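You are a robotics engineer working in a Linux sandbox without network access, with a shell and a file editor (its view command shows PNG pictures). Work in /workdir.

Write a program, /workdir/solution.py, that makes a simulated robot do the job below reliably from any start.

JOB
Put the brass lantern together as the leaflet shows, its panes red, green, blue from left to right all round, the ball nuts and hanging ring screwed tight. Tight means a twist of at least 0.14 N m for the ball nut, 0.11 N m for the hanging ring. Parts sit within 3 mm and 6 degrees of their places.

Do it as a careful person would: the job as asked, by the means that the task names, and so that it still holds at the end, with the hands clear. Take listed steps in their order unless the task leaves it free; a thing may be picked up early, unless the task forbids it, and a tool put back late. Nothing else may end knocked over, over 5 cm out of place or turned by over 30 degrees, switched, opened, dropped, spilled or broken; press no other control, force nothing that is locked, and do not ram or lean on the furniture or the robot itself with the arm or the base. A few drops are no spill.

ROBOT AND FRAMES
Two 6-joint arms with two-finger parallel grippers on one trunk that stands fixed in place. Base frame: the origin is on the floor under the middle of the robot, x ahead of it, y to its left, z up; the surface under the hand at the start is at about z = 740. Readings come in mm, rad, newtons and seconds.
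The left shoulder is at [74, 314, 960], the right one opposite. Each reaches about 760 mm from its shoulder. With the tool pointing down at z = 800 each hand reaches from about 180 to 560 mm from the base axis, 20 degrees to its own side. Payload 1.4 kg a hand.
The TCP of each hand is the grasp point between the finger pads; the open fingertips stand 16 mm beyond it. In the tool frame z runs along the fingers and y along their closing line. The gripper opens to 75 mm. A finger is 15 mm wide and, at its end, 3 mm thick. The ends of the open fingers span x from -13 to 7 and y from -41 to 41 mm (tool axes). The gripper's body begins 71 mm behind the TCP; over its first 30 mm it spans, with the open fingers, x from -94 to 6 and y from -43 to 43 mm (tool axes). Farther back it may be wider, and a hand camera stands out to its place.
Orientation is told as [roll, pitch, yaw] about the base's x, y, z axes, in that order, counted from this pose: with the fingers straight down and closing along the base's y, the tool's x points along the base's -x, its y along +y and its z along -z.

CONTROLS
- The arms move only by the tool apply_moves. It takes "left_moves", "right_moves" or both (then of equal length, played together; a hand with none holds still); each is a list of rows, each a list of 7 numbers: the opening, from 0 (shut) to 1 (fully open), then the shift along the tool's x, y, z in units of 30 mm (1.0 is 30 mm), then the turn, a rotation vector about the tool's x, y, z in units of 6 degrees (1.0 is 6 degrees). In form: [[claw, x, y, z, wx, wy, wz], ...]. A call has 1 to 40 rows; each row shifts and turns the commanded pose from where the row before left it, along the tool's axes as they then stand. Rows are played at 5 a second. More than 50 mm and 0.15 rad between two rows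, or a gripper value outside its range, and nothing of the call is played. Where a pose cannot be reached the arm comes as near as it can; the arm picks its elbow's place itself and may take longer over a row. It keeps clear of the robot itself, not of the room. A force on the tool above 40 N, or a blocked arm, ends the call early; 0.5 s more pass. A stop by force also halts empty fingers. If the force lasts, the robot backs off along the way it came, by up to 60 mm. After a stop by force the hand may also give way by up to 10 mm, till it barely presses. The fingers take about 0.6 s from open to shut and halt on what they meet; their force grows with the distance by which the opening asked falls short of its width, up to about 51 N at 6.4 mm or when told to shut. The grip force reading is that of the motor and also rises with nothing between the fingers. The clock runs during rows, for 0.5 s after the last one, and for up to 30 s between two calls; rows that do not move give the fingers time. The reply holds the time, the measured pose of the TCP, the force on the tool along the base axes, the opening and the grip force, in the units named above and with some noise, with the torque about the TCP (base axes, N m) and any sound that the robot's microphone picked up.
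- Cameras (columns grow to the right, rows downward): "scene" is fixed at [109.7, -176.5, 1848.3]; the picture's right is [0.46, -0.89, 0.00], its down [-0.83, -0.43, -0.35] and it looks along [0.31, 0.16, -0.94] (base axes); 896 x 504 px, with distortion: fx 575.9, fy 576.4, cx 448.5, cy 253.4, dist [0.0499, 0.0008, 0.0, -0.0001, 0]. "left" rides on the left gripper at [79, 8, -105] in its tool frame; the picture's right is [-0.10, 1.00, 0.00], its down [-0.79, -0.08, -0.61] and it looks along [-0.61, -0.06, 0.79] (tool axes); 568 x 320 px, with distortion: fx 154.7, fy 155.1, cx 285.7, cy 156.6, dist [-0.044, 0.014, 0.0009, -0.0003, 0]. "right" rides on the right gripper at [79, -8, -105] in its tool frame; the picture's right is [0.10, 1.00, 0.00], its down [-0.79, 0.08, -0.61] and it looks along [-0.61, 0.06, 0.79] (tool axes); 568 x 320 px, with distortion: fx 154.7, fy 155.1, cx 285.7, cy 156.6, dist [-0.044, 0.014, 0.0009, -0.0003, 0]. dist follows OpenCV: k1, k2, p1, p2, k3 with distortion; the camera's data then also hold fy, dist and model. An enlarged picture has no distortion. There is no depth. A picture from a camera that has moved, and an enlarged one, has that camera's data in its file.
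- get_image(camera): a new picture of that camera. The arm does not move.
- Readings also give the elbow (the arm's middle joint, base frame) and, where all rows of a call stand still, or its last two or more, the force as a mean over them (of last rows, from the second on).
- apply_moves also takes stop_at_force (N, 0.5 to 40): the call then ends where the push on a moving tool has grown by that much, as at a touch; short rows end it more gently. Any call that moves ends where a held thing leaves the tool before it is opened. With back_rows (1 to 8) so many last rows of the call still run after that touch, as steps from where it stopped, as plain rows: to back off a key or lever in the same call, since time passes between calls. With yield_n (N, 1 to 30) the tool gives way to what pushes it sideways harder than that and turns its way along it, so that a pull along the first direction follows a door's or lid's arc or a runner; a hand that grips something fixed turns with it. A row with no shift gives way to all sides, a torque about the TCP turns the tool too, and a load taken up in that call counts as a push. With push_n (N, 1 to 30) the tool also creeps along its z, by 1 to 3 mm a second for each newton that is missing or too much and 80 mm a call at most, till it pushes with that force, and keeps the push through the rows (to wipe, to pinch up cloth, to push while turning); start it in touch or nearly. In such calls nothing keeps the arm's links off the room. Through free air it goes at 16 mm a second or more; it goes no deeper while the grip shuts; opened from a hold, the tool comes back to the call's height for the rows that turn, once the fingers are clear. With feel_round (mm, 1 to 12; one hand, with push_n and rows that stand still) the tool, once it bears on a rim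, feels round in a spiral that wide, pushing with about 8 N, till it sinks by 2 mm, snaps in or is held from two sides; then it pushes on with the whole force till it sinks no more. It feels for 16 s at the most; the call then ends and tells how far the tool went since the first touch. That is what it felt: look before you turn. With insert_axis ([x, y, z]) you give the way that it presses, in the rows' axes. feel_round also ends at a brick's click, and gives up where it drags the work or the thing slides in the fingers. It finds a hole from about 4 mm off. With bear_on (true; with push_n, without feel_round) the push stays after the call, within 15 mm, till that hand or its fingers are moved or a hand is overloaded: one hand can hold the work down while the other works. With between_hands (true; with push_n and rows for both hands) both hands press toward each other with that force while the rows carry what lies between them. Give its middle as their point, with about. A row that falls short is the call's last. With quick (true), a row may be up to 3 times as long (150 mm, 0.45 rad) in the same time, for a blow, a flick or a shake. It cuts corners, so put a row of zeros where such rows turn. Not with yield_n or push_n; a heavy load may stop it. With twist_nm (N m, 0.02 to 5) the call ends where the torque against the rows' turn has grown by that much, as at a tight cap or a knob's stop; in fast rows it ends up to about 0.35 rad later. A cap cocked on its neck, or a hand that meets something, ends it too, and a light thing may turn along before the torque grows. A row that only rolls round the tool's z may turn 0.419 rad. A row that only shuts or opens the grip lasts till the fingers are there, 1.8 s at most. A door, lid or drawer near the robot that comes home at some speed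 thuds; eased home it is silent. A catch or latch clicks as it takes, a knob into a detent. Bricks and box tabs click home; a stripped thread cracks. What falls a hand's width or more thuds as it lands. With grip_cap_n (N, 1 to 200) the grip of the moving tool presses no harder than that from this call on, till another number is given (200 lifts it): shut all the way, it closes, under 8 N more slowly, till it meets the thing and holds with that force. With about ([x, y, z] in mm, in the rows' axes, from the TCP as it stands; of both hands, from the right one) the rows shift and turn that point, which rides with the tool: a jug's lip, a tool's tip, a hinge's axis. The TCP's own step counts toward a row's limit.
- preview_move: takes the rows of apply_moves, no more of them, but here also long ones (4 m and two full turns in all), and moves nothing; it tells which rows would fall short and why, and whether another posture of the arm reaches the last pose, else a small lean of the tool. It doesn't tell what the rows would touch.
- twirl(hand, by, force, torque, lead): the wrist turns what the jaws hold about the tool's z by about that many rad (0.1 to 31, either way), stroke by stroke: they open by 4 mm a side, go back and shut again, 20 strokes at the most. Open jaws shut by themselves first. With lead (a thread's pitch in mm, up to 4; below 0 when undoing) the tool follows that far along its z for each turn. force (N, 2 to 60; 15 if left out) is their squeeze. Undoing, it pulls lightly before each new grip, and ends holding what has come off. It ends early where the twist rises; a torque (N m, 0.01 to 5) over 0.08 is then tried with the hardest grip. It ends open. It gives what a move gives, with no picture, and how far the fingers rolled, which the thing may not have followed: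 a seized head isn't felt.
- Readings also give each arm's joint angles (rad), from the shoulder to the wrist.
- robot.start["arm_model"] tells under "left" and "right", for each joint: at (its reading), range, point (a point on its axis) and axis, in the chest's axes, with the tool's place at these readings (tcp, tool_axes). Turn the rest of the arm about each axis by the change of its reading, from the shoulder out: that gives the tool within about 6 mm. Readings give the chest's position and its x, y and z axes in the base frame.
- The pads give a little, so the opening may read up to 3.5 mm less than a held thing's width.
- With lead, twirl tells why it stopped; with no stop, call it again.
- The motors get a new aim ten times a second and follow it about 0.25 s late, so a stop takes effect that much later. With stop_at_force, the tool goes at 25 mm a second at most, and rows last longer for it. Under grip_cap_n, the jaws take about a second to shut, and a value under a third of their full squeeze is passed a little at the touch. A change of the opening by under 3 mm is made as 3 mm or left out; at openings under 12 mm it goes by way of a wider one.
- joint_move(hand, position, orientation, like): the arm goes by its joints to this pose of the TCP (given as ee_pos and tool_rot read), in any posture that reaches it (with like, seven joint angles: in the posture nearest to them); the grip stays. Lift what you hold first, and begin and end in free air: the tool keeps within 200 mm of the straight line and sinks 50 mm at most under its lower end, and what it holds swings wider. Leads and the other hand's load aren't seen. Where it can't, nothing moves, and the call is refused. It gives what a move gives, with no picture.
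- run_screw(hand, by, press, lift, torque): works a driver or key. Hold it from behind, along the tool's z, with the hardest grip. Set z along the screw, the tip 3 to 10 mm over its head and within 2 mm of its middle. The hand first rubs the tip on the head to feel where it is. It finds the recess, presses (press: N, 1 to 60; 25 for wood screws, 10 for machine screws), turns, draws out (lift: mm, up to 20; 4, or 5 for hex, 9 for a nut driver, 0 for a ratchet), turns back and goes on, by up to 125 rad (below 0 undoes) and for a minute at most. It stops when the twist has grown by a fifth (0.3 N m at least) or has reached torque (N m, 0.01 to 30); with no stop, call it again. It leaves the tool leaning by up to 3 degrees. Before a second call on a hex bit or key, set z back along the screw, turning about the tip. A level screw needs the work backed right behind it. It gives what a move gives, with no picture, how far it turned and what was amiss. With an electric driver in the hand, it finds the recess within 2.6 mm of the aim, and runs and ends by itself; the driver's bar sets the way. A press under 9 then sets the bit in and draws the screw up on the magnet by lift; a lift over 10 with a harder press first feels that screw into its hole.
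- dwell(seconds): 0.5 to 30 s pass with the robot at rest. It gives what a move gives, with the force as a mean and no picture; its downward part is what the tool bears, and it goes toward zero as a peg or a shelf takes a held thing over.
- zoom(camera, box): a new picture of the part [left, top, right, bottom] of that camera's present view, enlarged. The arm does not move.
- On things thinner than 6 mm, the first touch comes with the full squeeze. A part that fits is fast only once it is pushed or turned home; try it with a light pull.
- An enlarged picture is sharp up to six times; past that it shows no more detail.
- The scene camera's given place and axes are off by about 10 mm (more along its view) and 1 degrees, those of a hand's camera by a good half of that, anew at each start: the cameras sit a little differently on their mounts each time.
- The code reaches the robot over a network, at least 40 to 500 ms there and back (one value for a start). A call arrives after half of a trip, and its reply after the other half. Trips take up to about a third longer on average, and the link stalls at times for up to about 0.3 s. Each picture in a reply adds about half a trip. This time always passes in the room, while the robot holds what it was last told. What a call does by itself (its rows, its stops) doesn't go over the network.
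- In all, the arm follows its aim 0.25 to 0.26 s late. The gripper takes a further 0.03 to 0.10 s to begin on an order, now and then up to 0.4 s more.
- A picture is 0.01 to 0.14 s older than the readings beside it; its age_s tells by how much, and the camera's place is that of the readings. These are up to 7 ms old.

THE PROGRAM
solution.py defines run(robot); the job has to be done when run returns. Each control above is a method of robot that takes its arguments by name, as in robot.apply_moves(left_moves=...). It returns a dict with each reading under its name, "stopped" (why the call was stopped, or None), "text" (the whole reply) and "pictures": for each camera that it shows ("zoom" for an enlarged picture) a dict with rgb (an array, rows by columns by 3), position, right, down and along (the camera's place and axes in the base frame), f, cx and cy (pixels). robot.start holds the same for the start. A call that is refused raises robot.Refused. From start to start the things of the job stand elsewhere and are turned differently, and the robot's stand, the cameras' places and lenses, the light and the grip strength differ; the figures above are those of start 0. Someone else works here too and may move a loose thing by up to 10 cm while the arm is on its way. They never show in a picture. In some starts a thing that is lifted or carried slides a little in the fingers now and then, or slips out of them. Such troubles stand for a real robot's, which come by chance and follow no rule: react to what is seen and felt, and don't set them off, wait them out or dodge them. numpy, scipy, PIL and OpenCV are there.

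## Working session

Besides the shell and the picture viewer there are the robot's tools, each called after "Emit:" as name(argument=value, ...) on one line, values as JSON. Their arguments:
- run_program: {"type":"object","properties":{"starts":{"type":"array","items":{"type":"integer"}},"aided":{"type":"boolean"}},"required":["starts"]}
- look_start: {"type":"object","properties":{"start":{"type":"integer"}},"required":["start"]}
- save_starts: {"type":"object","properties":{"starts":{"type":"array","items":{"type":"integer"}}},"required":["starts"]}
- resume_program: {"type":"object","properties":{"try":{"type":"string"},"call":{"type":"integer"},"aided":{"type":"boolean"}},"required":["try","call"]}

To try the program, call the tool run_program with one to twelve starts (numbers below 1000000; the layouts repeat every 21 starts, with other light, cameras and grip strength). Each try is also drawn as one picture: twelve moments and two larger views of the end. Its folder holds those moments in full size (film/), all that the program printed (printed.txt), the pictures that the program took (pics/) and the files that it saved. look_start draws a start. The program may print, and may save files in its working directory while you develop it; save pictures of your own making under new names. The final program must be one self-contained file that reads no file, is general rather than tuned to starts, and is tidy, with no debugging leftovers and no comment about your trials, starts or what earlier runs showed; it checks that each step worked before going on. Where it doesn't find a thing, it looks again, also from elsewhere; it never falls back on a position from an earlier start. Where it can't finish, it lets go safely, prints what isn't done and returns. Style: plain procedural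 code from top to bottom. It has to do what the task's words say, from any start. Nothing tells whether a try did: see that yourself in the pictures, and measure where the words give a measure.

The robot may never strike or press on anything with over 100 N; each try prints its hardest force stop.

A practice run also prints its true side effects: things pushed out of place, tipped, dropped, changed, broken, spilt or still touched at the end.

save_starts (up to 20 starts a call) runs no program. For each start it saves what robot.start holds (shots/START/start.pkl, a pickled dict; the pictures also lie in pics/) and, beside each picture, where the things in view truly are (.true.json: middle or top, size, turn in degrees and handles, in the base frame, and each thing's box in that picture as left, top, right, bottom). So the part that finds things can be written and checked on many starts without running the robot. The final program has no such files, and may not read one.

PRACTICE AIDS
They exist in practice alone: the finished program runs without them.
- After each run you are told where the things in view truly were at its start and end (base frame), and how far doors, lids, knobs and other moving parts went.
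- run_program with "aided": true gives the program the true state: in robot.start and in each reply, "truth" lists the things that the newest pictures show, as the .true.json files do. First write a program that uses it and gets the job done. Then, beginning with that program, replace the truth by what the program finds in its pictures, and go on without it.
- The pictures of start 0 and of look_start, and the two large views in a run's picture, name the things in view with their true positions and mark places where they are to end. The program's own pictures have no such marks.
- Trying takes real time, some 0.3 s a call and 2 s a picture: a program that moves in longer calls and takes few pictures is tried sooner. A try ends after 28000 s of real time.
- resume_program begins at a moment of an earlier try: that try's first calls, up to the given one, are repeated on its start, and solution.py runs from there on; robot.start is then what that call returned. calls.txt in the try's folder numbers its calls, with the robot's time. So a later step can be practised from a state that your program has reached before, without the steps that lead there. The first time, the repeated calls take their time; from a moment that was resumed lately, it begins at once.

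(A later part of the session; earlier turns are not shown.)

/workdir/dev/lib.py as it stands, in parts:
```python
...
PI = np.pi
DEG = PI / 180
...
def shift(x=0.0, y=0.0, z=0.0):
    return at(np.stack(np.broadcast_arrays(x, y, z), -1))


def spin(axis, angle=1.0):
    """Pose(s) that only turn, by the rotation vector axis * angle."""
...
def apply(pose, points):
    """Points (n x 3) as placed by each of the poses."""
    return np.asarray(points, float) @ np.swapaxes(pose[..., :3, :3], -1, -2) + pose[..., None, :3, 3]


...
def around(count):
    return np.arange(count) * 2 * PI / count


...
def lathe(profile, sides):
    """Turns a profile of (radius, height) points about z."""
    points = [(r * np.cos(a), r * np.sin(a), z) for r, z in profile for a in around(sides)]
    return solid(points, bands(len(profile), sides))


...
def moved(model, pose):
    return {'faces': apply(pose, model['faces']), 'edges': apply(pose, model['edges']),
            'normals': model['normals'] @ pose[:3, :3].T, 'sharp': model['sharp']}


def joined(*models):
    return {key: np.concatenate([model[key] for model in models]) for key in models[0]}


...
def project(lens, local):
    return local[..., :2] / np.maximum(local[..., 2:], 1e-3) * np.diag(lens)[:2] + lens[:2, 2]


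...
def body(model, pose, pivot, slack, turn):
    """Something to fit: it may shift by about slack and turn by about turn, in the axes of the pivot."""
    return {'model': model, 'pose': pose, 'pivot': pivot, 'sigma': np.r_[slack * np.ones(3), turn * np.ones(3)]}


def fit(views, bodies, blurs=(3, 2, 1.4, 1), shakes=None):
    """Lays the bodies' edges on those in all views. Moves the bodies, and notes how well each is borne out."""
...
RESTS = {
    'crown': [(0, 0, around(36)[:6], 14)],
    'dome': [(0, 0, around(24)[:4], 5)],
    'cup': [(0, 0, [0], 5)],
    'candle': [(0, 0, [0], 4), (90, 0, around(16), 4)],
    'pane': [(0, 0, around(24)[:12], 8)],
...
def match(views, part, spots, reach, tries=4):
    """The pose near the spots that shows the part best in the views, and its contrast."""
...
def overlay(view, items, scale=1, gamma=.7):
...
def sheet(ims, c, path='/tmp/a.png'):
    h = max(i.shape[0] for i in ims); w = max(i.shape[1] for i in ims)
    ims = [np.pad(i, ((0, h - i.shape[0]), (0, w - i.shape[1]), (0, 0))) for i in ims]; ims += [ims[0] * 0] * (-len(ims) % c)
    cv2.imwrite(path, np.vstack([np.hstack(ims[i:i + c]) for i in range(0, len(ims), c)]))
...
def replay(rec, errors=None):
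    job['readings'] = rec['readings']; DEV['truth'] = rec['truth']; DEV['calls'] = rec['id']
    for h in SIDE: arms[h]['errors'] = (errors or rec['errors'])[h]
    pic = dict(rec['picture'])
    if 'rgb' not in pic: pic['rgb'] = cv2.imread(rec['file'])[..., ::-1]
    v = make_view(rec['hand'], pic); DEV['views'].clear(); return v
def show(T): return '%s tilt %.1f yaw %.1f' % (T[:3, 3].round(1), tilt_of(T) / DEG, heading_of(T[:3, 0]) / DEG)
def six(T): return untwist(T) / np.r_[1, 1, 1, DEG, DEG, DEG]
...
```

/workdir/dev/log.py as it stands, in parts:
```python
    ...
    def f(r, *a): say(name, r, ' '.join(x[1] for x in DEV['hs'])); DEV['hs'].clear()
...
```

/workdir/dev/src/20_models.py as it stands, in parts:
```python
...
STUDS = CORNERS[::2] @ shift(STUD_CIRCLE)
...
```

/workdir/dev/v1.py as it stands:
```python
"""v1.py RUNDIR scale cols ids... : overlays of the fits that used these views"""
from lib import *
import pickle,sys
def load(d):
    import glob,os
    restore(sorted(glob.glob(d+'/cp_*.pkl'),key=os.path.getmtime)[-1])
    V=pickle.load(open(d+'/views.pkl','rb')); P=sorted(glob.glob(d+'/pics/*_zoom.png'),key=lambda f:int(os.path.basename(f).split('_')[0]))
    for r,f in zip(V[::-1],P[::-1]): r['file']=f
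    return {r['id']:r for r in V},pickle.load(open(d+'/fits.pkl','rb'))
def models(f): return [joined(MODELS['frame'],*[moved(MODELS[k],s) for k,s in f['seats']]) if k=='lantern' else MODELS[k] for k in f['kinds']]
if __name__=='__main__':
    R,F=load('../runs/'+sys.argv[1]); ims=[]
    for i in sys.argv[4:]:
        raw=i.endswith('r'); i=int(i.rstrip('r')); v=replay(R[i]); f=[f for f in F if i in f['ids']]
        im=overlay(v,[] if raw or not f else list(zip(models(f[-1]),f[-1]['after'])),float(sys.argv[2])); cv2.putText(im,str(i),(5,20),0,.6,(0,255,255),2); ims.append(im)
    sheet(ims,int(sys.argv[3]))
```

```bash
cd /workdir; cut -c1-330 runs/013_start5/printed.txt | head -48
```

```text
restored at call 154 offset [-0.1 -0.2  0. ]
[154 295s r282 c1] checkpoint 1nut
[157 302s r288 c1] located nut [392.  408.9 751.8] tilt 76.2 yaw 7.6 sc 0.66
[165 312s r299 c2] grasp left nut True gap 21.1 sc [0.63 0.67] moved [-0.3 -1.1 -1.3 -0.4  0.1 -0. ] pitch 19
[172 326s r315 c2] put down True [315.3 457.7 742.7] tilt 9.0 yaw 90.0
[175 330s r319 c2] located nut [312.8 447.1 760.3] tilt 111.6 yaw -124.5 sc 0.40
[178 334s r322 c3] grasp left nut False gap 39.9 sc [0.4  0.29] moved [-1.5  1.4 -1.2  9.8  7.  -7.7] pitch 37
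[178 334s r322 c3] failed: stand_up left from install
[181 338s r326 c3] located nut [315.4 460.  744.2] tilt 2.0 yaw 1.4 sc 0.58
[187 346s r332 c3] grasp left nut True gap 20.8 sc [0.62 0.63] moved [-1.  -0.2  0.7 -0.  -0.  -0. ] pitch 2
[200 361s r354 c4] steer nut 13 grip change [ 1.5 -0.  -3.7  0.5  1.7 -0. ] 
       193 [ 1.6  0.7 -1.4 -0.1  1.7  0.2] [0.67 0.64 0.58 0.41] frame [-0.2 -0.8 -0.3  0.1 -0.1 -0.1]
       196 [-0.9  1.2 -1.1  1.6  0.1  0.1] [0.67 0.63 0.56 0.39] frame [-0.2 -1.2  0.1  0.  -0.2 -0.2]
       199 [-0.  -0.6 -0.8 -0.   0.2 -0.3] [0.67 0.64 0.56 0.41] frame [ 0.2  0.3 -0.   0.  -0.1  0. ]
[201 363s r357 c4] enter True 14.9(0.4 0.1 F1) 12.2(-0.0 -0.6 F-0) 4.9(0.3 0.0 F8)
[201 363s r357 c4] lower True 4.9(0.3 0.0 F8)
[201 363s r357 c4] checkpoint screw
[201 363s r357 c4] sweep [115. 235.]
[205 367s r363 c4] stroke 0 nut [ 0.25 -0.52  6.1   0.25  0.05  0.3 ] [0.6  0.58] tool [-1.3 -0.2 -0.5  0.1  0.4 -0.2] frame [287.3 163.3 739.9] tilt 0.1 yaw -28.2 {'centre': [348.0, 134.0, 908.0], 'yaw': -109.0, 'tilt': 0} {'centre': [292.0, 164.0, 818.0], 'yaw': -148.0, 'tilt': 0}
[211 377s r382 c4]   sq 15 12.0 21.1 M0.10 F[-4, 1, 0] lag[-1.2, 0.3, -1.0, -0.3] | M0.05 F[-2, 1, 0] lag[-0.9, 0.1, -0.7, -0.6] | M0.04 F[2, 0, 0] lag[-0.7, 0.2, -0.8, -0.5] | M0.05 F[1, 0, 0] lag[-0.9, 0.3, -0.4, -0.4] | M0.13 F[5, -4, 1] lag[-0.5, 0.6, -0.4, -0.6]
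[216 382s r389 c4] stroke 1 nut [ 0.27 -0.38  5.48  0.45  0.03  0.01] [0.61 0.52] tool [-0.1  0.1  0.1  0.1  0.1 -0.2] frame [287.3 162.8 739.7] tilt 0.1 yaw -28.2 {'centre': [348.0, 134.0, 908.0], 'yaw': 50.0, 'tilt': 0} {'centre': [292.0, 164.0, 818.0], 'yaw': -148.0, 'tilt': 0}
[222 392s r408 c4]   sq 15 10.1 20.8 M0.07 F[0, 0, 2] lag[0.4, 0.3, -2.3, -0.8] | M0.06 F[3, -2, 3] lag[0.6, 0.1, -1.8, -0.5] | M-0.04 F[7, -3, 5] lag[0.8, 0.3, -1.7, -0.6] | M0.08 F[4, -1, 6] lag[0.5, 0.3, -1.4, -0.7] | M0.05 F[2, 0, 2] lag[0.8, 0.3, -1.2, -0.6]
[226 396s r413 c5] stroke 2 nut [ 0.22 -0.43  4.84  0.21  0.13 -0.07] [0.62 0.53] tool [ 0.5 -0.2  0.5 -0.  -0.1 -0.3] frame [287.2 162.5 739.9] tilt 0.1 yaw -28.2 {'centre': [348.0, 134.0, 907.0], 'yaw': -146.0, 'tilt': 0} {'centre': [292.0, 164.0, 818.0], 'yaw': -148.0, 'tilt': 0}
[228 402s r420 c5]   sq 15 9.4 21.4 M0.08 F[4, -3, 3] lag[1.5, 0.4, -0.8, -0.5]
[233 407s r426 c5] stroke 3 nut [ 0.17 -0.47  4.41  0.39 -0.02  0.03] [0.62 0.55] tool [ 0.6  0.3 -0.1  0.   0.   0. ] frame [287.6 162.6 739.9] tilt 0.1 yaw -28.2 {'centre': [348.0, 134.0, 907.0], 'yaw': 15.0, 'tilt': 0} {'centre': [292.0, 164.0, 818.0], 'yaw': -148.0, 'tilt': 0}
[235 413s r433 c5]   sq 15 10.4 20.8 M0.07 F[3, 0, 2] lag[1.0, -0.3, -1.2, -0.5]
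[241 419s r439 c5] stroke 4 nut [ 0.27 -0.52  3.88  0.27 -0.21  0.04] [0.61 0.58] tool [ 0.8 -0.5 -0.7  0.1 -0.1 -0.1] frame [287.3 163.2 739.5] tilt 0.2 yaw -28.2 {'centre': [348.0, 134.0, 906.0], 'yaw': 175.0, 'tilt': 0} {'centre': [292.0, 164.0, 818.0], 'yaw': -148.0, 'tilt': 0}
[243 424s r447 c5]   sq 15 11.6 21.4 M0.07 F[-5, 4, 0] lag[1.5, 0.1, -1.4, -0.4]
[247 429s r452 c5] stroke 5 nut [ 0.04 -0.47  3.33  0.36  0.53 -0.09] [0.62 0.55] tool [ 0.3 -0.6  0.5 -0.1 -0.1  0.3] frame [287.5 163.1 740. ] tilt 0.1 yaw -28.1 {'centre': [348.0, 134.0, 906.0], 'yaw': -23.0, 'tilt': 0} {'centre': [292.0, 164.0, 818.0], 'yaw': -148.0, 'tilt': 0}
[249 434s r461 c5]   sq 15 11.7 20.8 M0.07 F[3, -1, 3] lag[0.2, 0.1, -0.8, -0.3]
[255 440s r467 c6] stroke 6 nut [ 0.23 -0.46  2.68  0.08 -0.08 -0.06] [0.61 0.56] tool [ 0.6 -0.2 -0.8  0.1 -0.1  0. ] frame [287.9 163.5 739.7] tilt 0.1 yaw -28.1 {'centre': [348.0, 134.0, 905.0], 'yaw': 137.0, 'tilt': 0} {'centre': [292.0, 164.0, 818.0], 'yaw': -148.0, 'tilt': 0}
[257 446s r475 c6]   sq 15 10.3 21.1 M0.10 F[3, -3, 6] lag[1.4, 0.1, -1.1, -0.4]
[262 451s r482 c6] stroke 7 nut [ 0.29 -0.62  2.08 -0.08 -0.34  0.15] [0.6  0.56] tool [-0.6 -0.2 -0.6 -0.2 -0.  -0.1] frame [287.6 163.3 739.6] tilt 0.2 yaw -28.2 {'centre': [348.0, 134.0, 905.0], 'yaw': -57.0, 'tilt': 0} {'centre': [292.0, 164.0, 818.0], 'yaw': -148.0, 'tilt': 0}
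[264 457s r492 c6]   sq 15 11.9 21.4 M0.09 F[4, -4, 3] lag[0.4, 0.2, -1.5, -0.2]
[268 462s r498 c6] stroke 8 nut [ 0.2  -0.49  1.49 -0.18  0.13 -0.05] [0.6  0.55] tool [-0.   0.6  0.1 -0.  -0.2  0.1] frame [288.1 163.1 739.7] tilt 0.1 yaw -28.2 {'centre': [348.0, 134.0, 904.0], 'yaw': 103.0, 'tilt': 0} {'centre': [292.0, 164.0, 818.0], 'yaw': -148.0, 'tilt': 0}
[274 471s r515 c6]   sq 15 11.5 20.8 M0.05 F[-6, 3, 1] lag[0.6, 0.2, -1.9, -0.3] | M0.05 F[-3, 2, 0] lag[1.0, 0.1, -2.0, -0.5] | M0.06 F[-3, 4, 0] lag[0.9, -0.4, -1.7, -0.4] | M0.06 F[2, -3, 7] lag[0.4, 0.0, -1.3, -0.5] | M0.07 F[-2, 1, 2] lag[1.0, -0.1, -1.1, -0.3]
[278 476s r521 c6] stroke 9 nut [ 0.28 -0.29  1.06  0.68 -0.32 -0.12] [0.6  0.55] tool [-0.1 -0.5  0.4 -0.1 -0.1  0.2] frame [288.1 163.  739.9] tilt 0.1 yaw -28.1 {'centre': [348.0, 134.0, 904.0], 'yaw': -95.0, 'tilt': 0} {'centre': [292.0, 164.0, 818.0], 'yaw': -148.0, 'tilt': 0}
[284 486s r538 c6]   sq 15 12.3 21.4 M0.05 F[5, 0, 3] lag[0.4, 0.0, -1.0, -0.2] | M0.08 F[0, 0, 2] lag[0.8, -0.0, -0.9, -0.5] | M0.06 F[-5, 3, 1] lag[0.3, 0.1, -0.5, -0.4] | M0.08 F[7, -5, 1] lag[0.2, -0.2, -1.0, -0.2] | M0.06 F[3, -3, 2] lag[0.3, 0.1, -0.5, -0.4]
[288 490s r543 c7] stroke 10 nut [ 0.13 -0.31  0.55  0.57  0.21  0.05] [0.6  0.55] tool [-0.4 -0.4 -0.2  0.  -0.   0.3] frame [287.5 163.2 739.6] tilt 0.1 yaw -28.1 {'centre': [348.0, 134.0, 903.0], 'yaw': 68.0, 'tilt': 0} {'centre': [292.0, 164.0, 818.0], 'yaw': -148.0, 'tilt': 0}
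[294 500s r560 c7]   sq 15 13.1 21.4 M0.05 F[-1, 0, 1] lag[0.4, 0.2, -1.9, -0.2] | M0.09 F[3, -2, 2] lag[0.2, 0.1, -1.6, -0.4] | M0.04 F[-1, 0, 2] lag[-0.1, -0.6, -1.5, -0.2] | M0.06 F[4, -2, 2] lag[0.0, 0.1, -1.0, -0.2] | M0.07 F[0, 1, 1] lag[1.2, 0.1, -0.2, -0.5]
[299 505s r566 c7] stroke 11 nut [ 0.37 -0.1   0.03  0.86 -0.59 -0.14] [0.59 0.54] tool [ 0.3  0.4  0.4 -0.1  0.2  0.1] frame [288.1 163.9 739.8] tilt 0.1 yaw -28.0 {'centre': [348.0, 134.0, 902.0], 'yaw': -114.0, 'tilt': 0} {'centre': [292.0, 164.0, 818.0], 'yaw': -148.0, 'tilt': 0}
[305 515s r581 c7]   sq 15 14.0 21.4 M0.10 F[-4, 1, 0] lag[-0.5, 0.5, -1.4, -0.8] | M0.08 F[5, -3, 2] lag[-0.8, -0.1, -1.7, -0.8] | M0.08 F[4, -3, 3] lag[-1.4, -0.1, -1.5, -1.1] | M0.15 F[-4, 4, 0] lag[0.6, -0.4, -0.7, -1.1] | M0.14 F[6, -4, 1] lag[0.7, -0.2, -0.1, -1.0]
[309 520s r586 c7] stroke 12 nut [ 0.29 -0.06 -0.12  1.06 -0.24  0.2 ] [0.59 0.58] tool [-1.2 -1.  -0.1 -0.  -0.  -0.4] frame [287.9 162.6 739.8] tilt 0.0 yaw -28.2 {'centre': [348.0, 134.0, 902.0], 'yaw': -119.0, 'tilt': 0} {'centre': [292.0, 164.0, 818.0], 'yaw': -148.0, 'tilt': 0}
[315 529s r600 c7]   sq 15 14.4 21.4 M0.07 F[-3, 1, 1] lag[-0.1, 0.4, -1.5, -0.8] | M0.08 F[0, 0, 0] lag[-1.2, 0.1, -1.4, -0.6] | M0.10 F[-2, 1, 0] lag[-0.8, 0.6, -1.6, -0.7] | M0.16 F[-4, 4, 0] lag[0.9, -0.0, -0.9, -0.9] | M0.09 F[6, -2, 2] lag[1.3, -0.0, -0.7, -1.3]
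[320 535s r606 c7] stroke 13 nut [ 0.39 -0.17 -0.04  0.84 -0.6   0.04] [0.59 0.55] tool [-0.2 -0.4 -0.4 -0.1  0.1 -0.2] frame [287.6 162.5 739.8] tilt 0.0 yaw -28.2 {'centre': [348.0, 134.0, 902.0], 'yaw': -120.0, 'tilt': 0} {'centre': [292.0, 164.0, 818.0], 'yaw': -148.0, 'tilt': 0}
[326 544s r619 c8]   sq 30 27.3 20.5 M0.14 F[-3, 2, 0] lag[-0.5, 0.3, -1.3, -1.5] | M0.25 F[0, 0, 1] lag[-0.2, 0.2, -1.2, -1.5] | M0.24 F[2, -2, 5] lag[0.3, 0.2, -1.0, -1.9] | M0.26 F[6, -3, 4] lag[0.4, 0.2, -0.6, -2.1] | M0.24 F[4, -2, 2] lag[0.2, 0.1, 0.1, -1.7]
[330 549s r625 c8] stroke 14 nut [ 0.23 -0.31  0.08  0.5  -0.06 -0.05] [0.59 0.53] tool [ 0.1 -0.1  0.1  0.1 -0.1 -0.1] frame [287.7 163.3 739.9] tilt 0.1 yaw -28.2 {'centre': [348.0, 134.0, 902.0], 'yaw': -131.0, 'tilt': 0} {'centre': [292.0, 164.0, 818.0], 'yaw': -148.0, 'tilt': 0}
[336 558s r641 c8]   sq 60 53.4 20.1 M0.40 F[-4, 2, 0] lag[0.1, 0.1, -1.5, -2.8] | M0.44 F[-4, 2, 0] lag[-0.1, -0.1, -1.5, -3.2] | M0.42 F[-4, 2, 0] lag[-0.5, -0.3, -1.7, -3.1] | M0.39 F[-5, 3, 0] lag[-0.6, -0.4, -1.3, -2.5] | M0.27 F[1, 0, 0] lag[-0.6, -0.1, -1.0, -1.9]
```

```bash
cd /workdir/dev; grep -n "ring" ../runs/010_start3/printed.txt | cut -c1-200; python3 - <<'E'
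from v1 import *
for d in ('010_start3','010_start0','010_start2','010_start5'):
    R,F=load('../runs/'+d)
    print(d,[(f['by'],f['ids'],round(f['scores'][0],2)) for f in F if 'ring' in f['kinds']])
import json,glob
for s in range(20):
    for t in json.load(open('../shots/%d/pics/000_scene.true.json'%s))['things']:
        if 'ring' in t['name']: print(s,t['centre'],t['tilt'],t['size'],t['foot_top_z'],end=' | ')
E
```

```text
26:[197 400s r474 c38] located ring [570.8 443.3 753.9] tilt 74.1 yaw 66.3 sc 0.41
28:[199 402s r478 c39] located ring [576.2 442.2 752. ] tilt 71.6 yaw -177.2 sc 0.36
30:[201 405s r483 c39] located ring [577.8 441.5 750.2] tilt 78.0 yaw 60.9 sc 0.42
010_start3 [('survey', [44, 46, 48, 50], np.float64(0.62)), ('locate', [197], np.float64(0.41)), ('locate', [199], np.float64(0.36)), ('locate', [201], np.float64(0.42))]
010_start0 [('survey', [46, 48, 50], np.float64(0.64))]
010_start2 [('survey', [44, 46, 48, 50], np.float64(0.65))]
010_start5 [('survey', [46, 48, 50], np.float64(0.64))]
0 [545.0, 516.0, 751.0] 90 [39.0, 22.0, 52.0] [740.0, 762.0] | 1 [581.0, 463.0, 751.0] 89 [39.0, 22.0, 52.0] [733.0, 769.0] | 2 [569.0, 378.0, 755.0] 104 [39.0, 22.0, 52.0] [731.0, 778.0] | 3 [554.0, 462.0, 753.0] 111 [39.0, 22.0, 52.0] [727.0, 779.0] | 4 [509.0, 435.0, 756.0] 103 [39.0, 22.0, 52.0] [739.0, 772.0] | 5 [525.0, 435.0, 774.0] 0 [39.0, 22.0, 52.0] [748.0, 800.0] | 6 [547.0, 454.0, 756.0] 103 [39.0, 22.0, 52.0] [739.0, 772.0] | 7 [525.0, 535.0, 774.0] 0 [39.0, 22.0, 52.0] [748.0, 800.0] | 8 [529.0, 515.0, 752.0] 116 [39.0, 22.0, 52.0] [731.0, 773.0] | 9 [552.0, 485.0, 756.0] 103 [39.0, 22.0, 52.0] [739.0, 772.0] | 10 [554.0, 366.0, 756.0] 103 [39.0, 22.0, 52.0] [739.0, 772.0] | 11 [548.0, 415.0, 751.0] 90 [39.0, 22.0, 52.0] [740.0, 762.0] | 12 [540.0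, 339.0, 756.0] 103 [39.0, 22.0, 52.0] [739.0, 772.0] | 13 [565.0, 481.0, 755.0] 102 [39.0, 22.0, 52.0] [734.0, 777.0] | 14 [567.0, 425.0, 749.0] 93 [39.0, 22.0, 52.0] [730.0, 768.0] | 15 [534.0, 410.0, 752.0] 116 [39.0, 22.0, 52.0] [731.0, 773.0] | 16 [563.0, 420.0, 754.0] 99 [39.0, 22.0, 52.0] [739.0, 770.0] | 17 [546.0, 470.0, 749.0] 96 [39.0, 22.0, 52.0] [729.0, 769.0] | 18 [541.0, 466.0, 756.0] 103 [39.0, 22.0, 52.0] [739.0, 772.0] | 19 [525.0, 335.0, 774.0] 0 [39.0, 22.0, 52.0] [748.0, 800.0] | 
```

```bash
cd /workdir/dev; rm -f /tmp/a.png; python3 v1.py 010_start3 1.3 2 197 199 201 50; grep "^\[\(19\|20\)" ../runs/010_start3/printed.txt | cut -c1-150
```

```text
[193 394s r462 c38] put down True [358.9 420.  741. ] tilt 0.0 yaw -90.0
[195 398s r469 c38] located nut [359.7 414.3 743.9] tilt 3.0 yaw 5.0 sc 0.61
[197 400s r474 c38] located ring [570.8 443.3 753.9] tilt 74.1 yaw 66.3 sc 0.41
[197 400s r474 c38] failed: stand_up left from run
[199 402s r478 c39] located ring [576.2 442.2 752. ] tilt 71.6 yaw -177.2 sc 0.36
[199 402s r478 c39] failed: stand_up left from run
[201 405s r483 c39] located ring [577.8 441.5 750.2] tilt 78.0 yaw 60.9 sc 0.42
[201 405s r483 c39] failed: stand_up left from run
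[201 405s r483 c39] end
```

View /tmp/a.png

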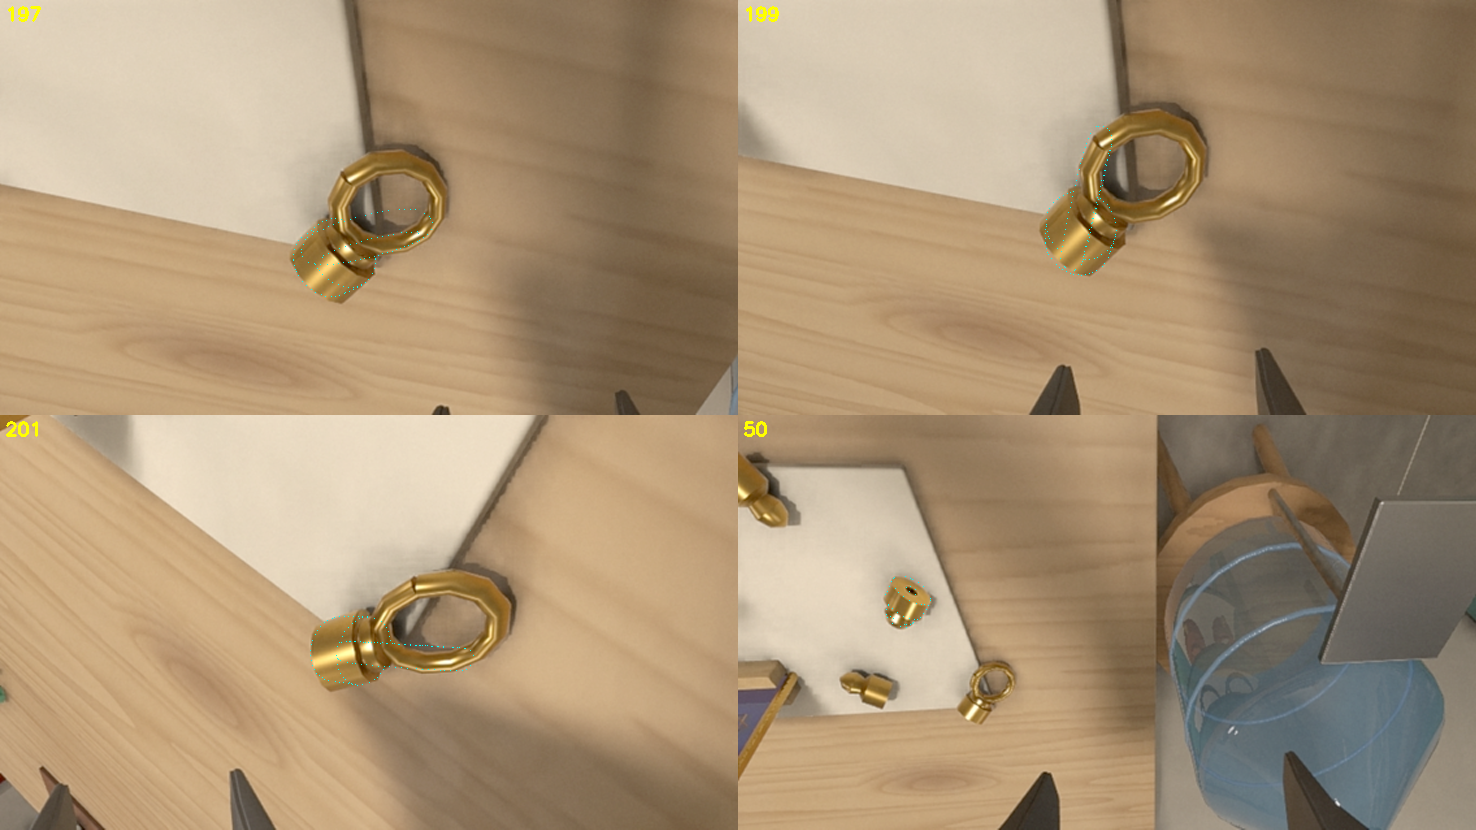

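```bash
cd /workdir/dev; rm -f /tmp/a.png; cat > t22.py <<'E'
from v1 import *
R,F=load('../runs/010_start3'); ims=[]
def ring(R0=16.5,r=3,c=32.5,rb=10.6,hb=15,rn=7,hn=18,ph=0):
    tube = [(R0 + r * np.cos(a), r * np.sin(a)) for a in np.r_[around(12), 0]]
    return joined(lathe([(0, 8), (3, 8), (3, 0), (rb, 0), (rb, hb),(rn,hb),(rn,hn), (0, hn)], 20), moved(lathe(tube, 12), shift(z=c)@spin(X,PI/2)@spin(Z,ph)))
RESTS['ring']=[(100,90,around(16),4)]
part={'kind':'ring','colour':'brass'}
import lib
V=[replay(R[i]) for i in (197,199,201)]
mid=np.array([556,456,753.])
P=[match([v],part,[mid],25) for v in V]
print([(show(p),s) for p,s in P])
pose=P[1][0]
best=dict(R0=16.5,r=3,c=33,rb=10.6,hb=13,rn=7,hn=16,ph=0)
def ev(k):
    m=ring(**k); s=[]; out=[]
    for v,p in zip(V,poses):
        b=body(m,p,p@shift(z=25),4,8*DEG); fit([v],[b],(4,3,2,1.4,1,.8),[.01]); s.append(b['score']); out.append(b['pose'])
    return np.mean(s),out
poses=[p for p,_ in P]
s0,poses=ev(best); print(s0)
for it in range(3):
    for key,d in (('ph',.26),('c',.7),('hb',.7),('rb',.3),('r',.25),('rn',.7),('hn',.7),('R0',.3)):
        for sg in (1,-1):
            k=dict(best); k[key]+=sg*d
            s,o=ev(k)
            if s>s0+.001: s0,best,poses=s,k,o; break
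    print(s0,best)
print([show(p) for p in poses])
for v,p in zip(V,poses):
    im=overlay(v,[(ring(**best),p)],3); c=(project(v['lens'],apply(inv(v['camera'])@p,[(0,0,25)]))[0]*3).astype(int)
    ims.append(im[max(c[1]-250,0):c[1]+250,max(c[0]-280,0):c[0]+280])
for v in V: ims.append(cv2.cvtColor(((v['masks']['brass']+.5)*255).astype(np.uint8),cv2.COLOR_GRAY2BGR))
sheet(ims,3)
E
python3 t22.py
```

```text
[('[568.7 444.5 759.3] tilt 108.6 yaw -143.4', np.float64(0.9454052884142836)), ('[568.  444.1 759.7] tilt 109.4 yaw -144.1', np.float64(0.9407744660125033)), ('[570.7 444.9 759.9] tilt 110.4 yaw -144.4', np.float64(0.8832398470822391))]
0.5612566018101308
0.5995664861366631 {'R0': 16.5, 'r': 2.75, 'c': 32.3, 'rb': 10.9, 'hb': 13, 'rn': 7, 'hn': 16.7, 'ph': 0}
0.6033763516096026 {'R0': 16.2, 'r': 2.75, 'c': 32.3, 'rb': 11.200000000000001, 'hb': 13, 'rn': 7, 'hn': 16.7, 'ph': 0}
0.6137465511657451 {'R0': 16.2, 'r': 2.75, 'c': 33.0, 'rb': 11.200000000000001, 'hb': 13, 'rn': 7, 'hn': 16.7, 'ph': 0}
['[569.1 443.7 759.7] tilt 112.0 yaw -145.6', '[569.3 443.2 759.6] tilt 112.6 yaw -145.9', '[569.7 444.8 761.7] tilt 112.9 yaw -145.9']
```

View /tmp/a.png

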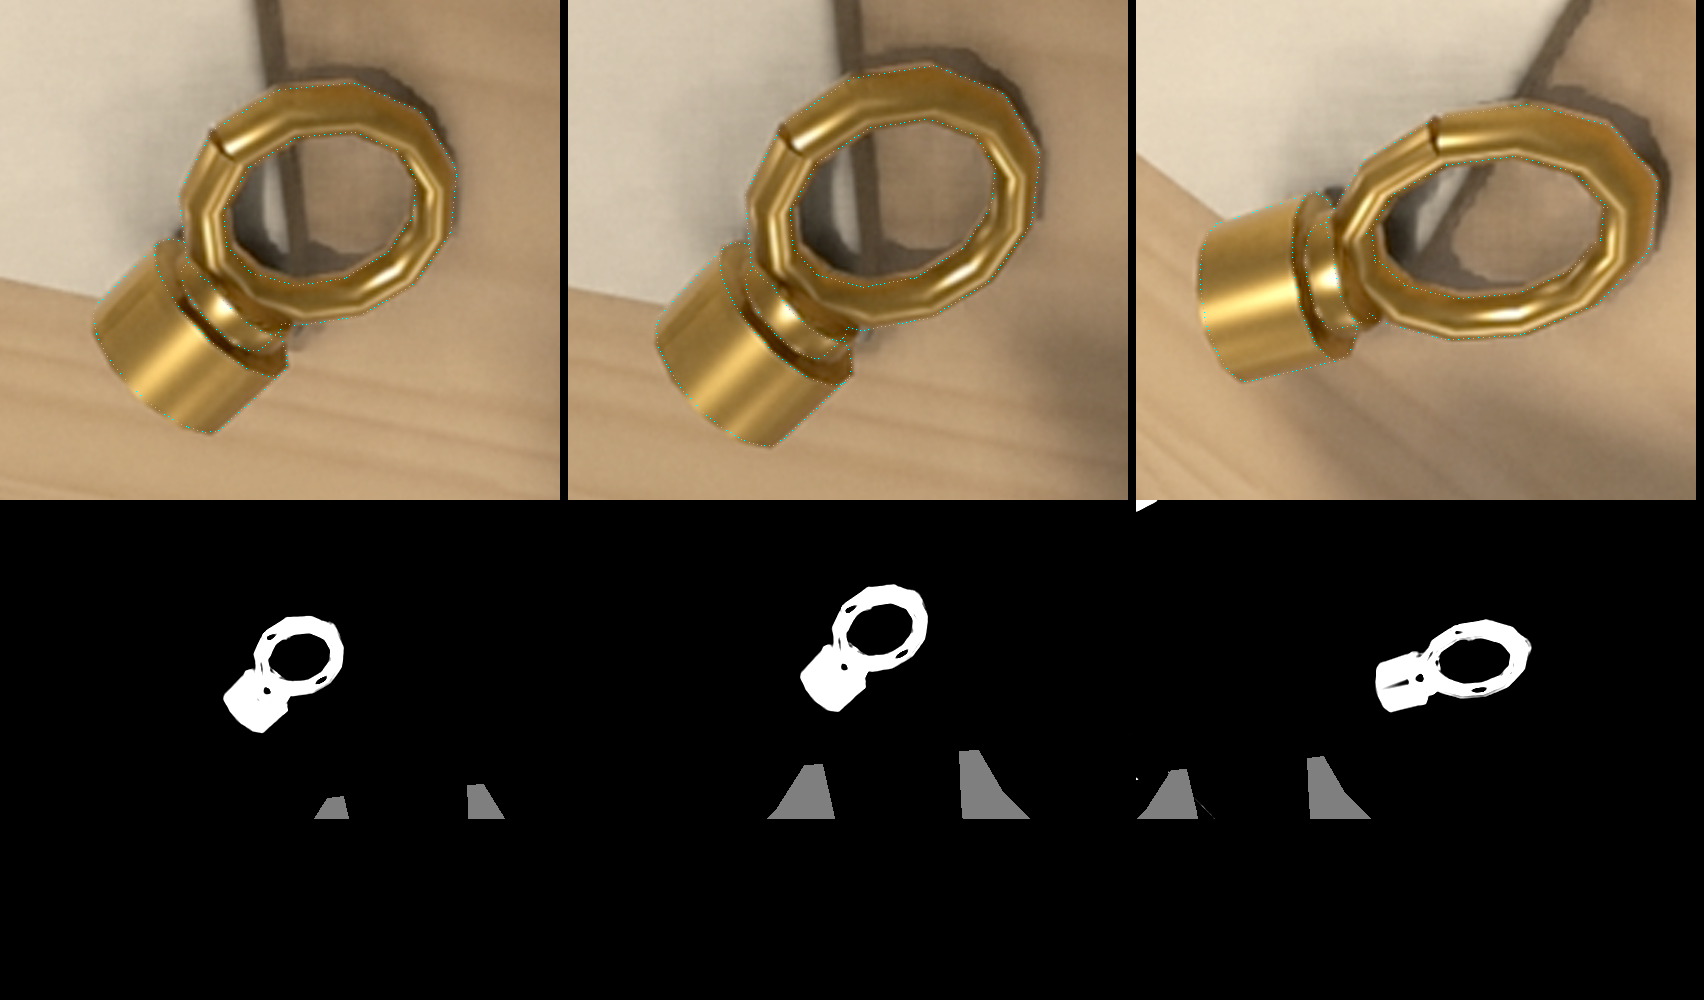

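```bash
cd /workdir/dev; rm -f /tmp/a.png; cat > t23.py <<'E'
from v1 import *
R,F=load('../runs/013_start5'); ims=[]
fs=[f for f in F if f['by']=='measure' and f['kinds'][1]=='nut'][3::3]
def nut(rb=10.6,hb=13,rs=7,hs=14,rn=5.7,hn=16.3,R=7.7,c=21.2,top=29.5):
    ball=[(R*np.cos(a),c+(top-c if a>0 else R)*np.sin(a)) for a in (-.35,0,.4,.8,1.2)]
    return lathe([(0, 8), (3, 8), (3, 0), (rb, 0), (rb, hb), (rs,hs),(rn, hn)]+ball+[(0, top)], 20)
D=[([replay(R[i]) for i in f['ids']],models(f)[0],f) for f in fs]
def ev(k):
    m=nut(**k); s=[]; out=[]
    for V,L,f in D:
        fr=body(L,f['after'][0],f['before'][0]['pivot'],2,.5*DEG); b=body(m,f['after'][1],f['after'][1]@shift(z=15),2,np.r_[2,2,.001]*DEG)
        fit(V,[fr,b],(3,1.4,1,.8),[.01,1.5]); s.append(b['score']); out.append((fr['pose'],b['pose']))
    return np.mean(s),out
best=dict(rb=10.6,hb=13,rs=7,hs=14,rn=5.7,hn=16.3,R=7.7,c=21.2,top=29.5)
s0,o0=ev(best); print(s0)
for it in range(3):
    for key,d in (('rb',.15),('hb',.4),('rs',.7),('hs',.6),('rn',.5),('hn',.6),('R',.2),('c',.5),('top',.4)):
        for sg in (1,-1):
            k=dict(best); k[key]+=sg*d; s,o=ev(k)
            if s>s0+.001: s0,best,o0=s,k,o; break
    print(s0,best)
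for (V,L,f),(a,b) in zip(D,o0): print(six(inv(a@STUDS[0]@shift(z=148))@b))
for (V,L,f),(a,b) in list(zip(D,o0))[::2]:
    v=V[0]; im=overlay(v,[(nut(**best),b)],3); c=(project(v['lens'],apply(inv(v['camera'])@b,[(0,0,15)]))[0]*3).astype(int)
    ims.append(im[max(c[1]-250,0):c[1]+250,max(c[0]-280,0):c[0]+280])
    ims.append(overlay(V[1],[],1))
sheet(ims[:4],2)
E
python3 t23.py
```

```text
0.5309464587089775
0.6020698786066598 {'rb': 10.75, 'hb': 13, 'rs': 7.7, 'hs': 14.6, 'rn': 5.7, 'hn': 16.3, 'R': 7.5, 'c': 21.7, 'top': 29.1}
0.611211758143499 {'rb': 10.9, 'hb': 13, 'rs': 7.7, 'hs': 14.6, 'rn': 5.7, 'hn': 16.3, 'R': 7.5, 'c': 21.7, 'top': 28.700000000000003}
0.611211758143499 {'rb': 10.9, 'hb': 13, 'rs': 7.7, 'hs': 14.6, 'rn': 5.7, 'hn': 16.3, 'R': 7.5, 'c': 21.7, 'top': 28.700000000000003}
[ 0.01 -0.04  6.08  0.96  0.43  0.28]
[ 0.03 -0.03  4.31  0.99  0.12  0.02]
[-0.02  0.07  2.48  0.3   0.42 -0.09]
[ 0.02  0.18  0.99  1.21  0.3  -0.13]
[ 0.04  0.11 -0.07  1.07 -0.09  0.19]
[-0.11  0.22 -0.15  1.37  0.84  0.18]
```

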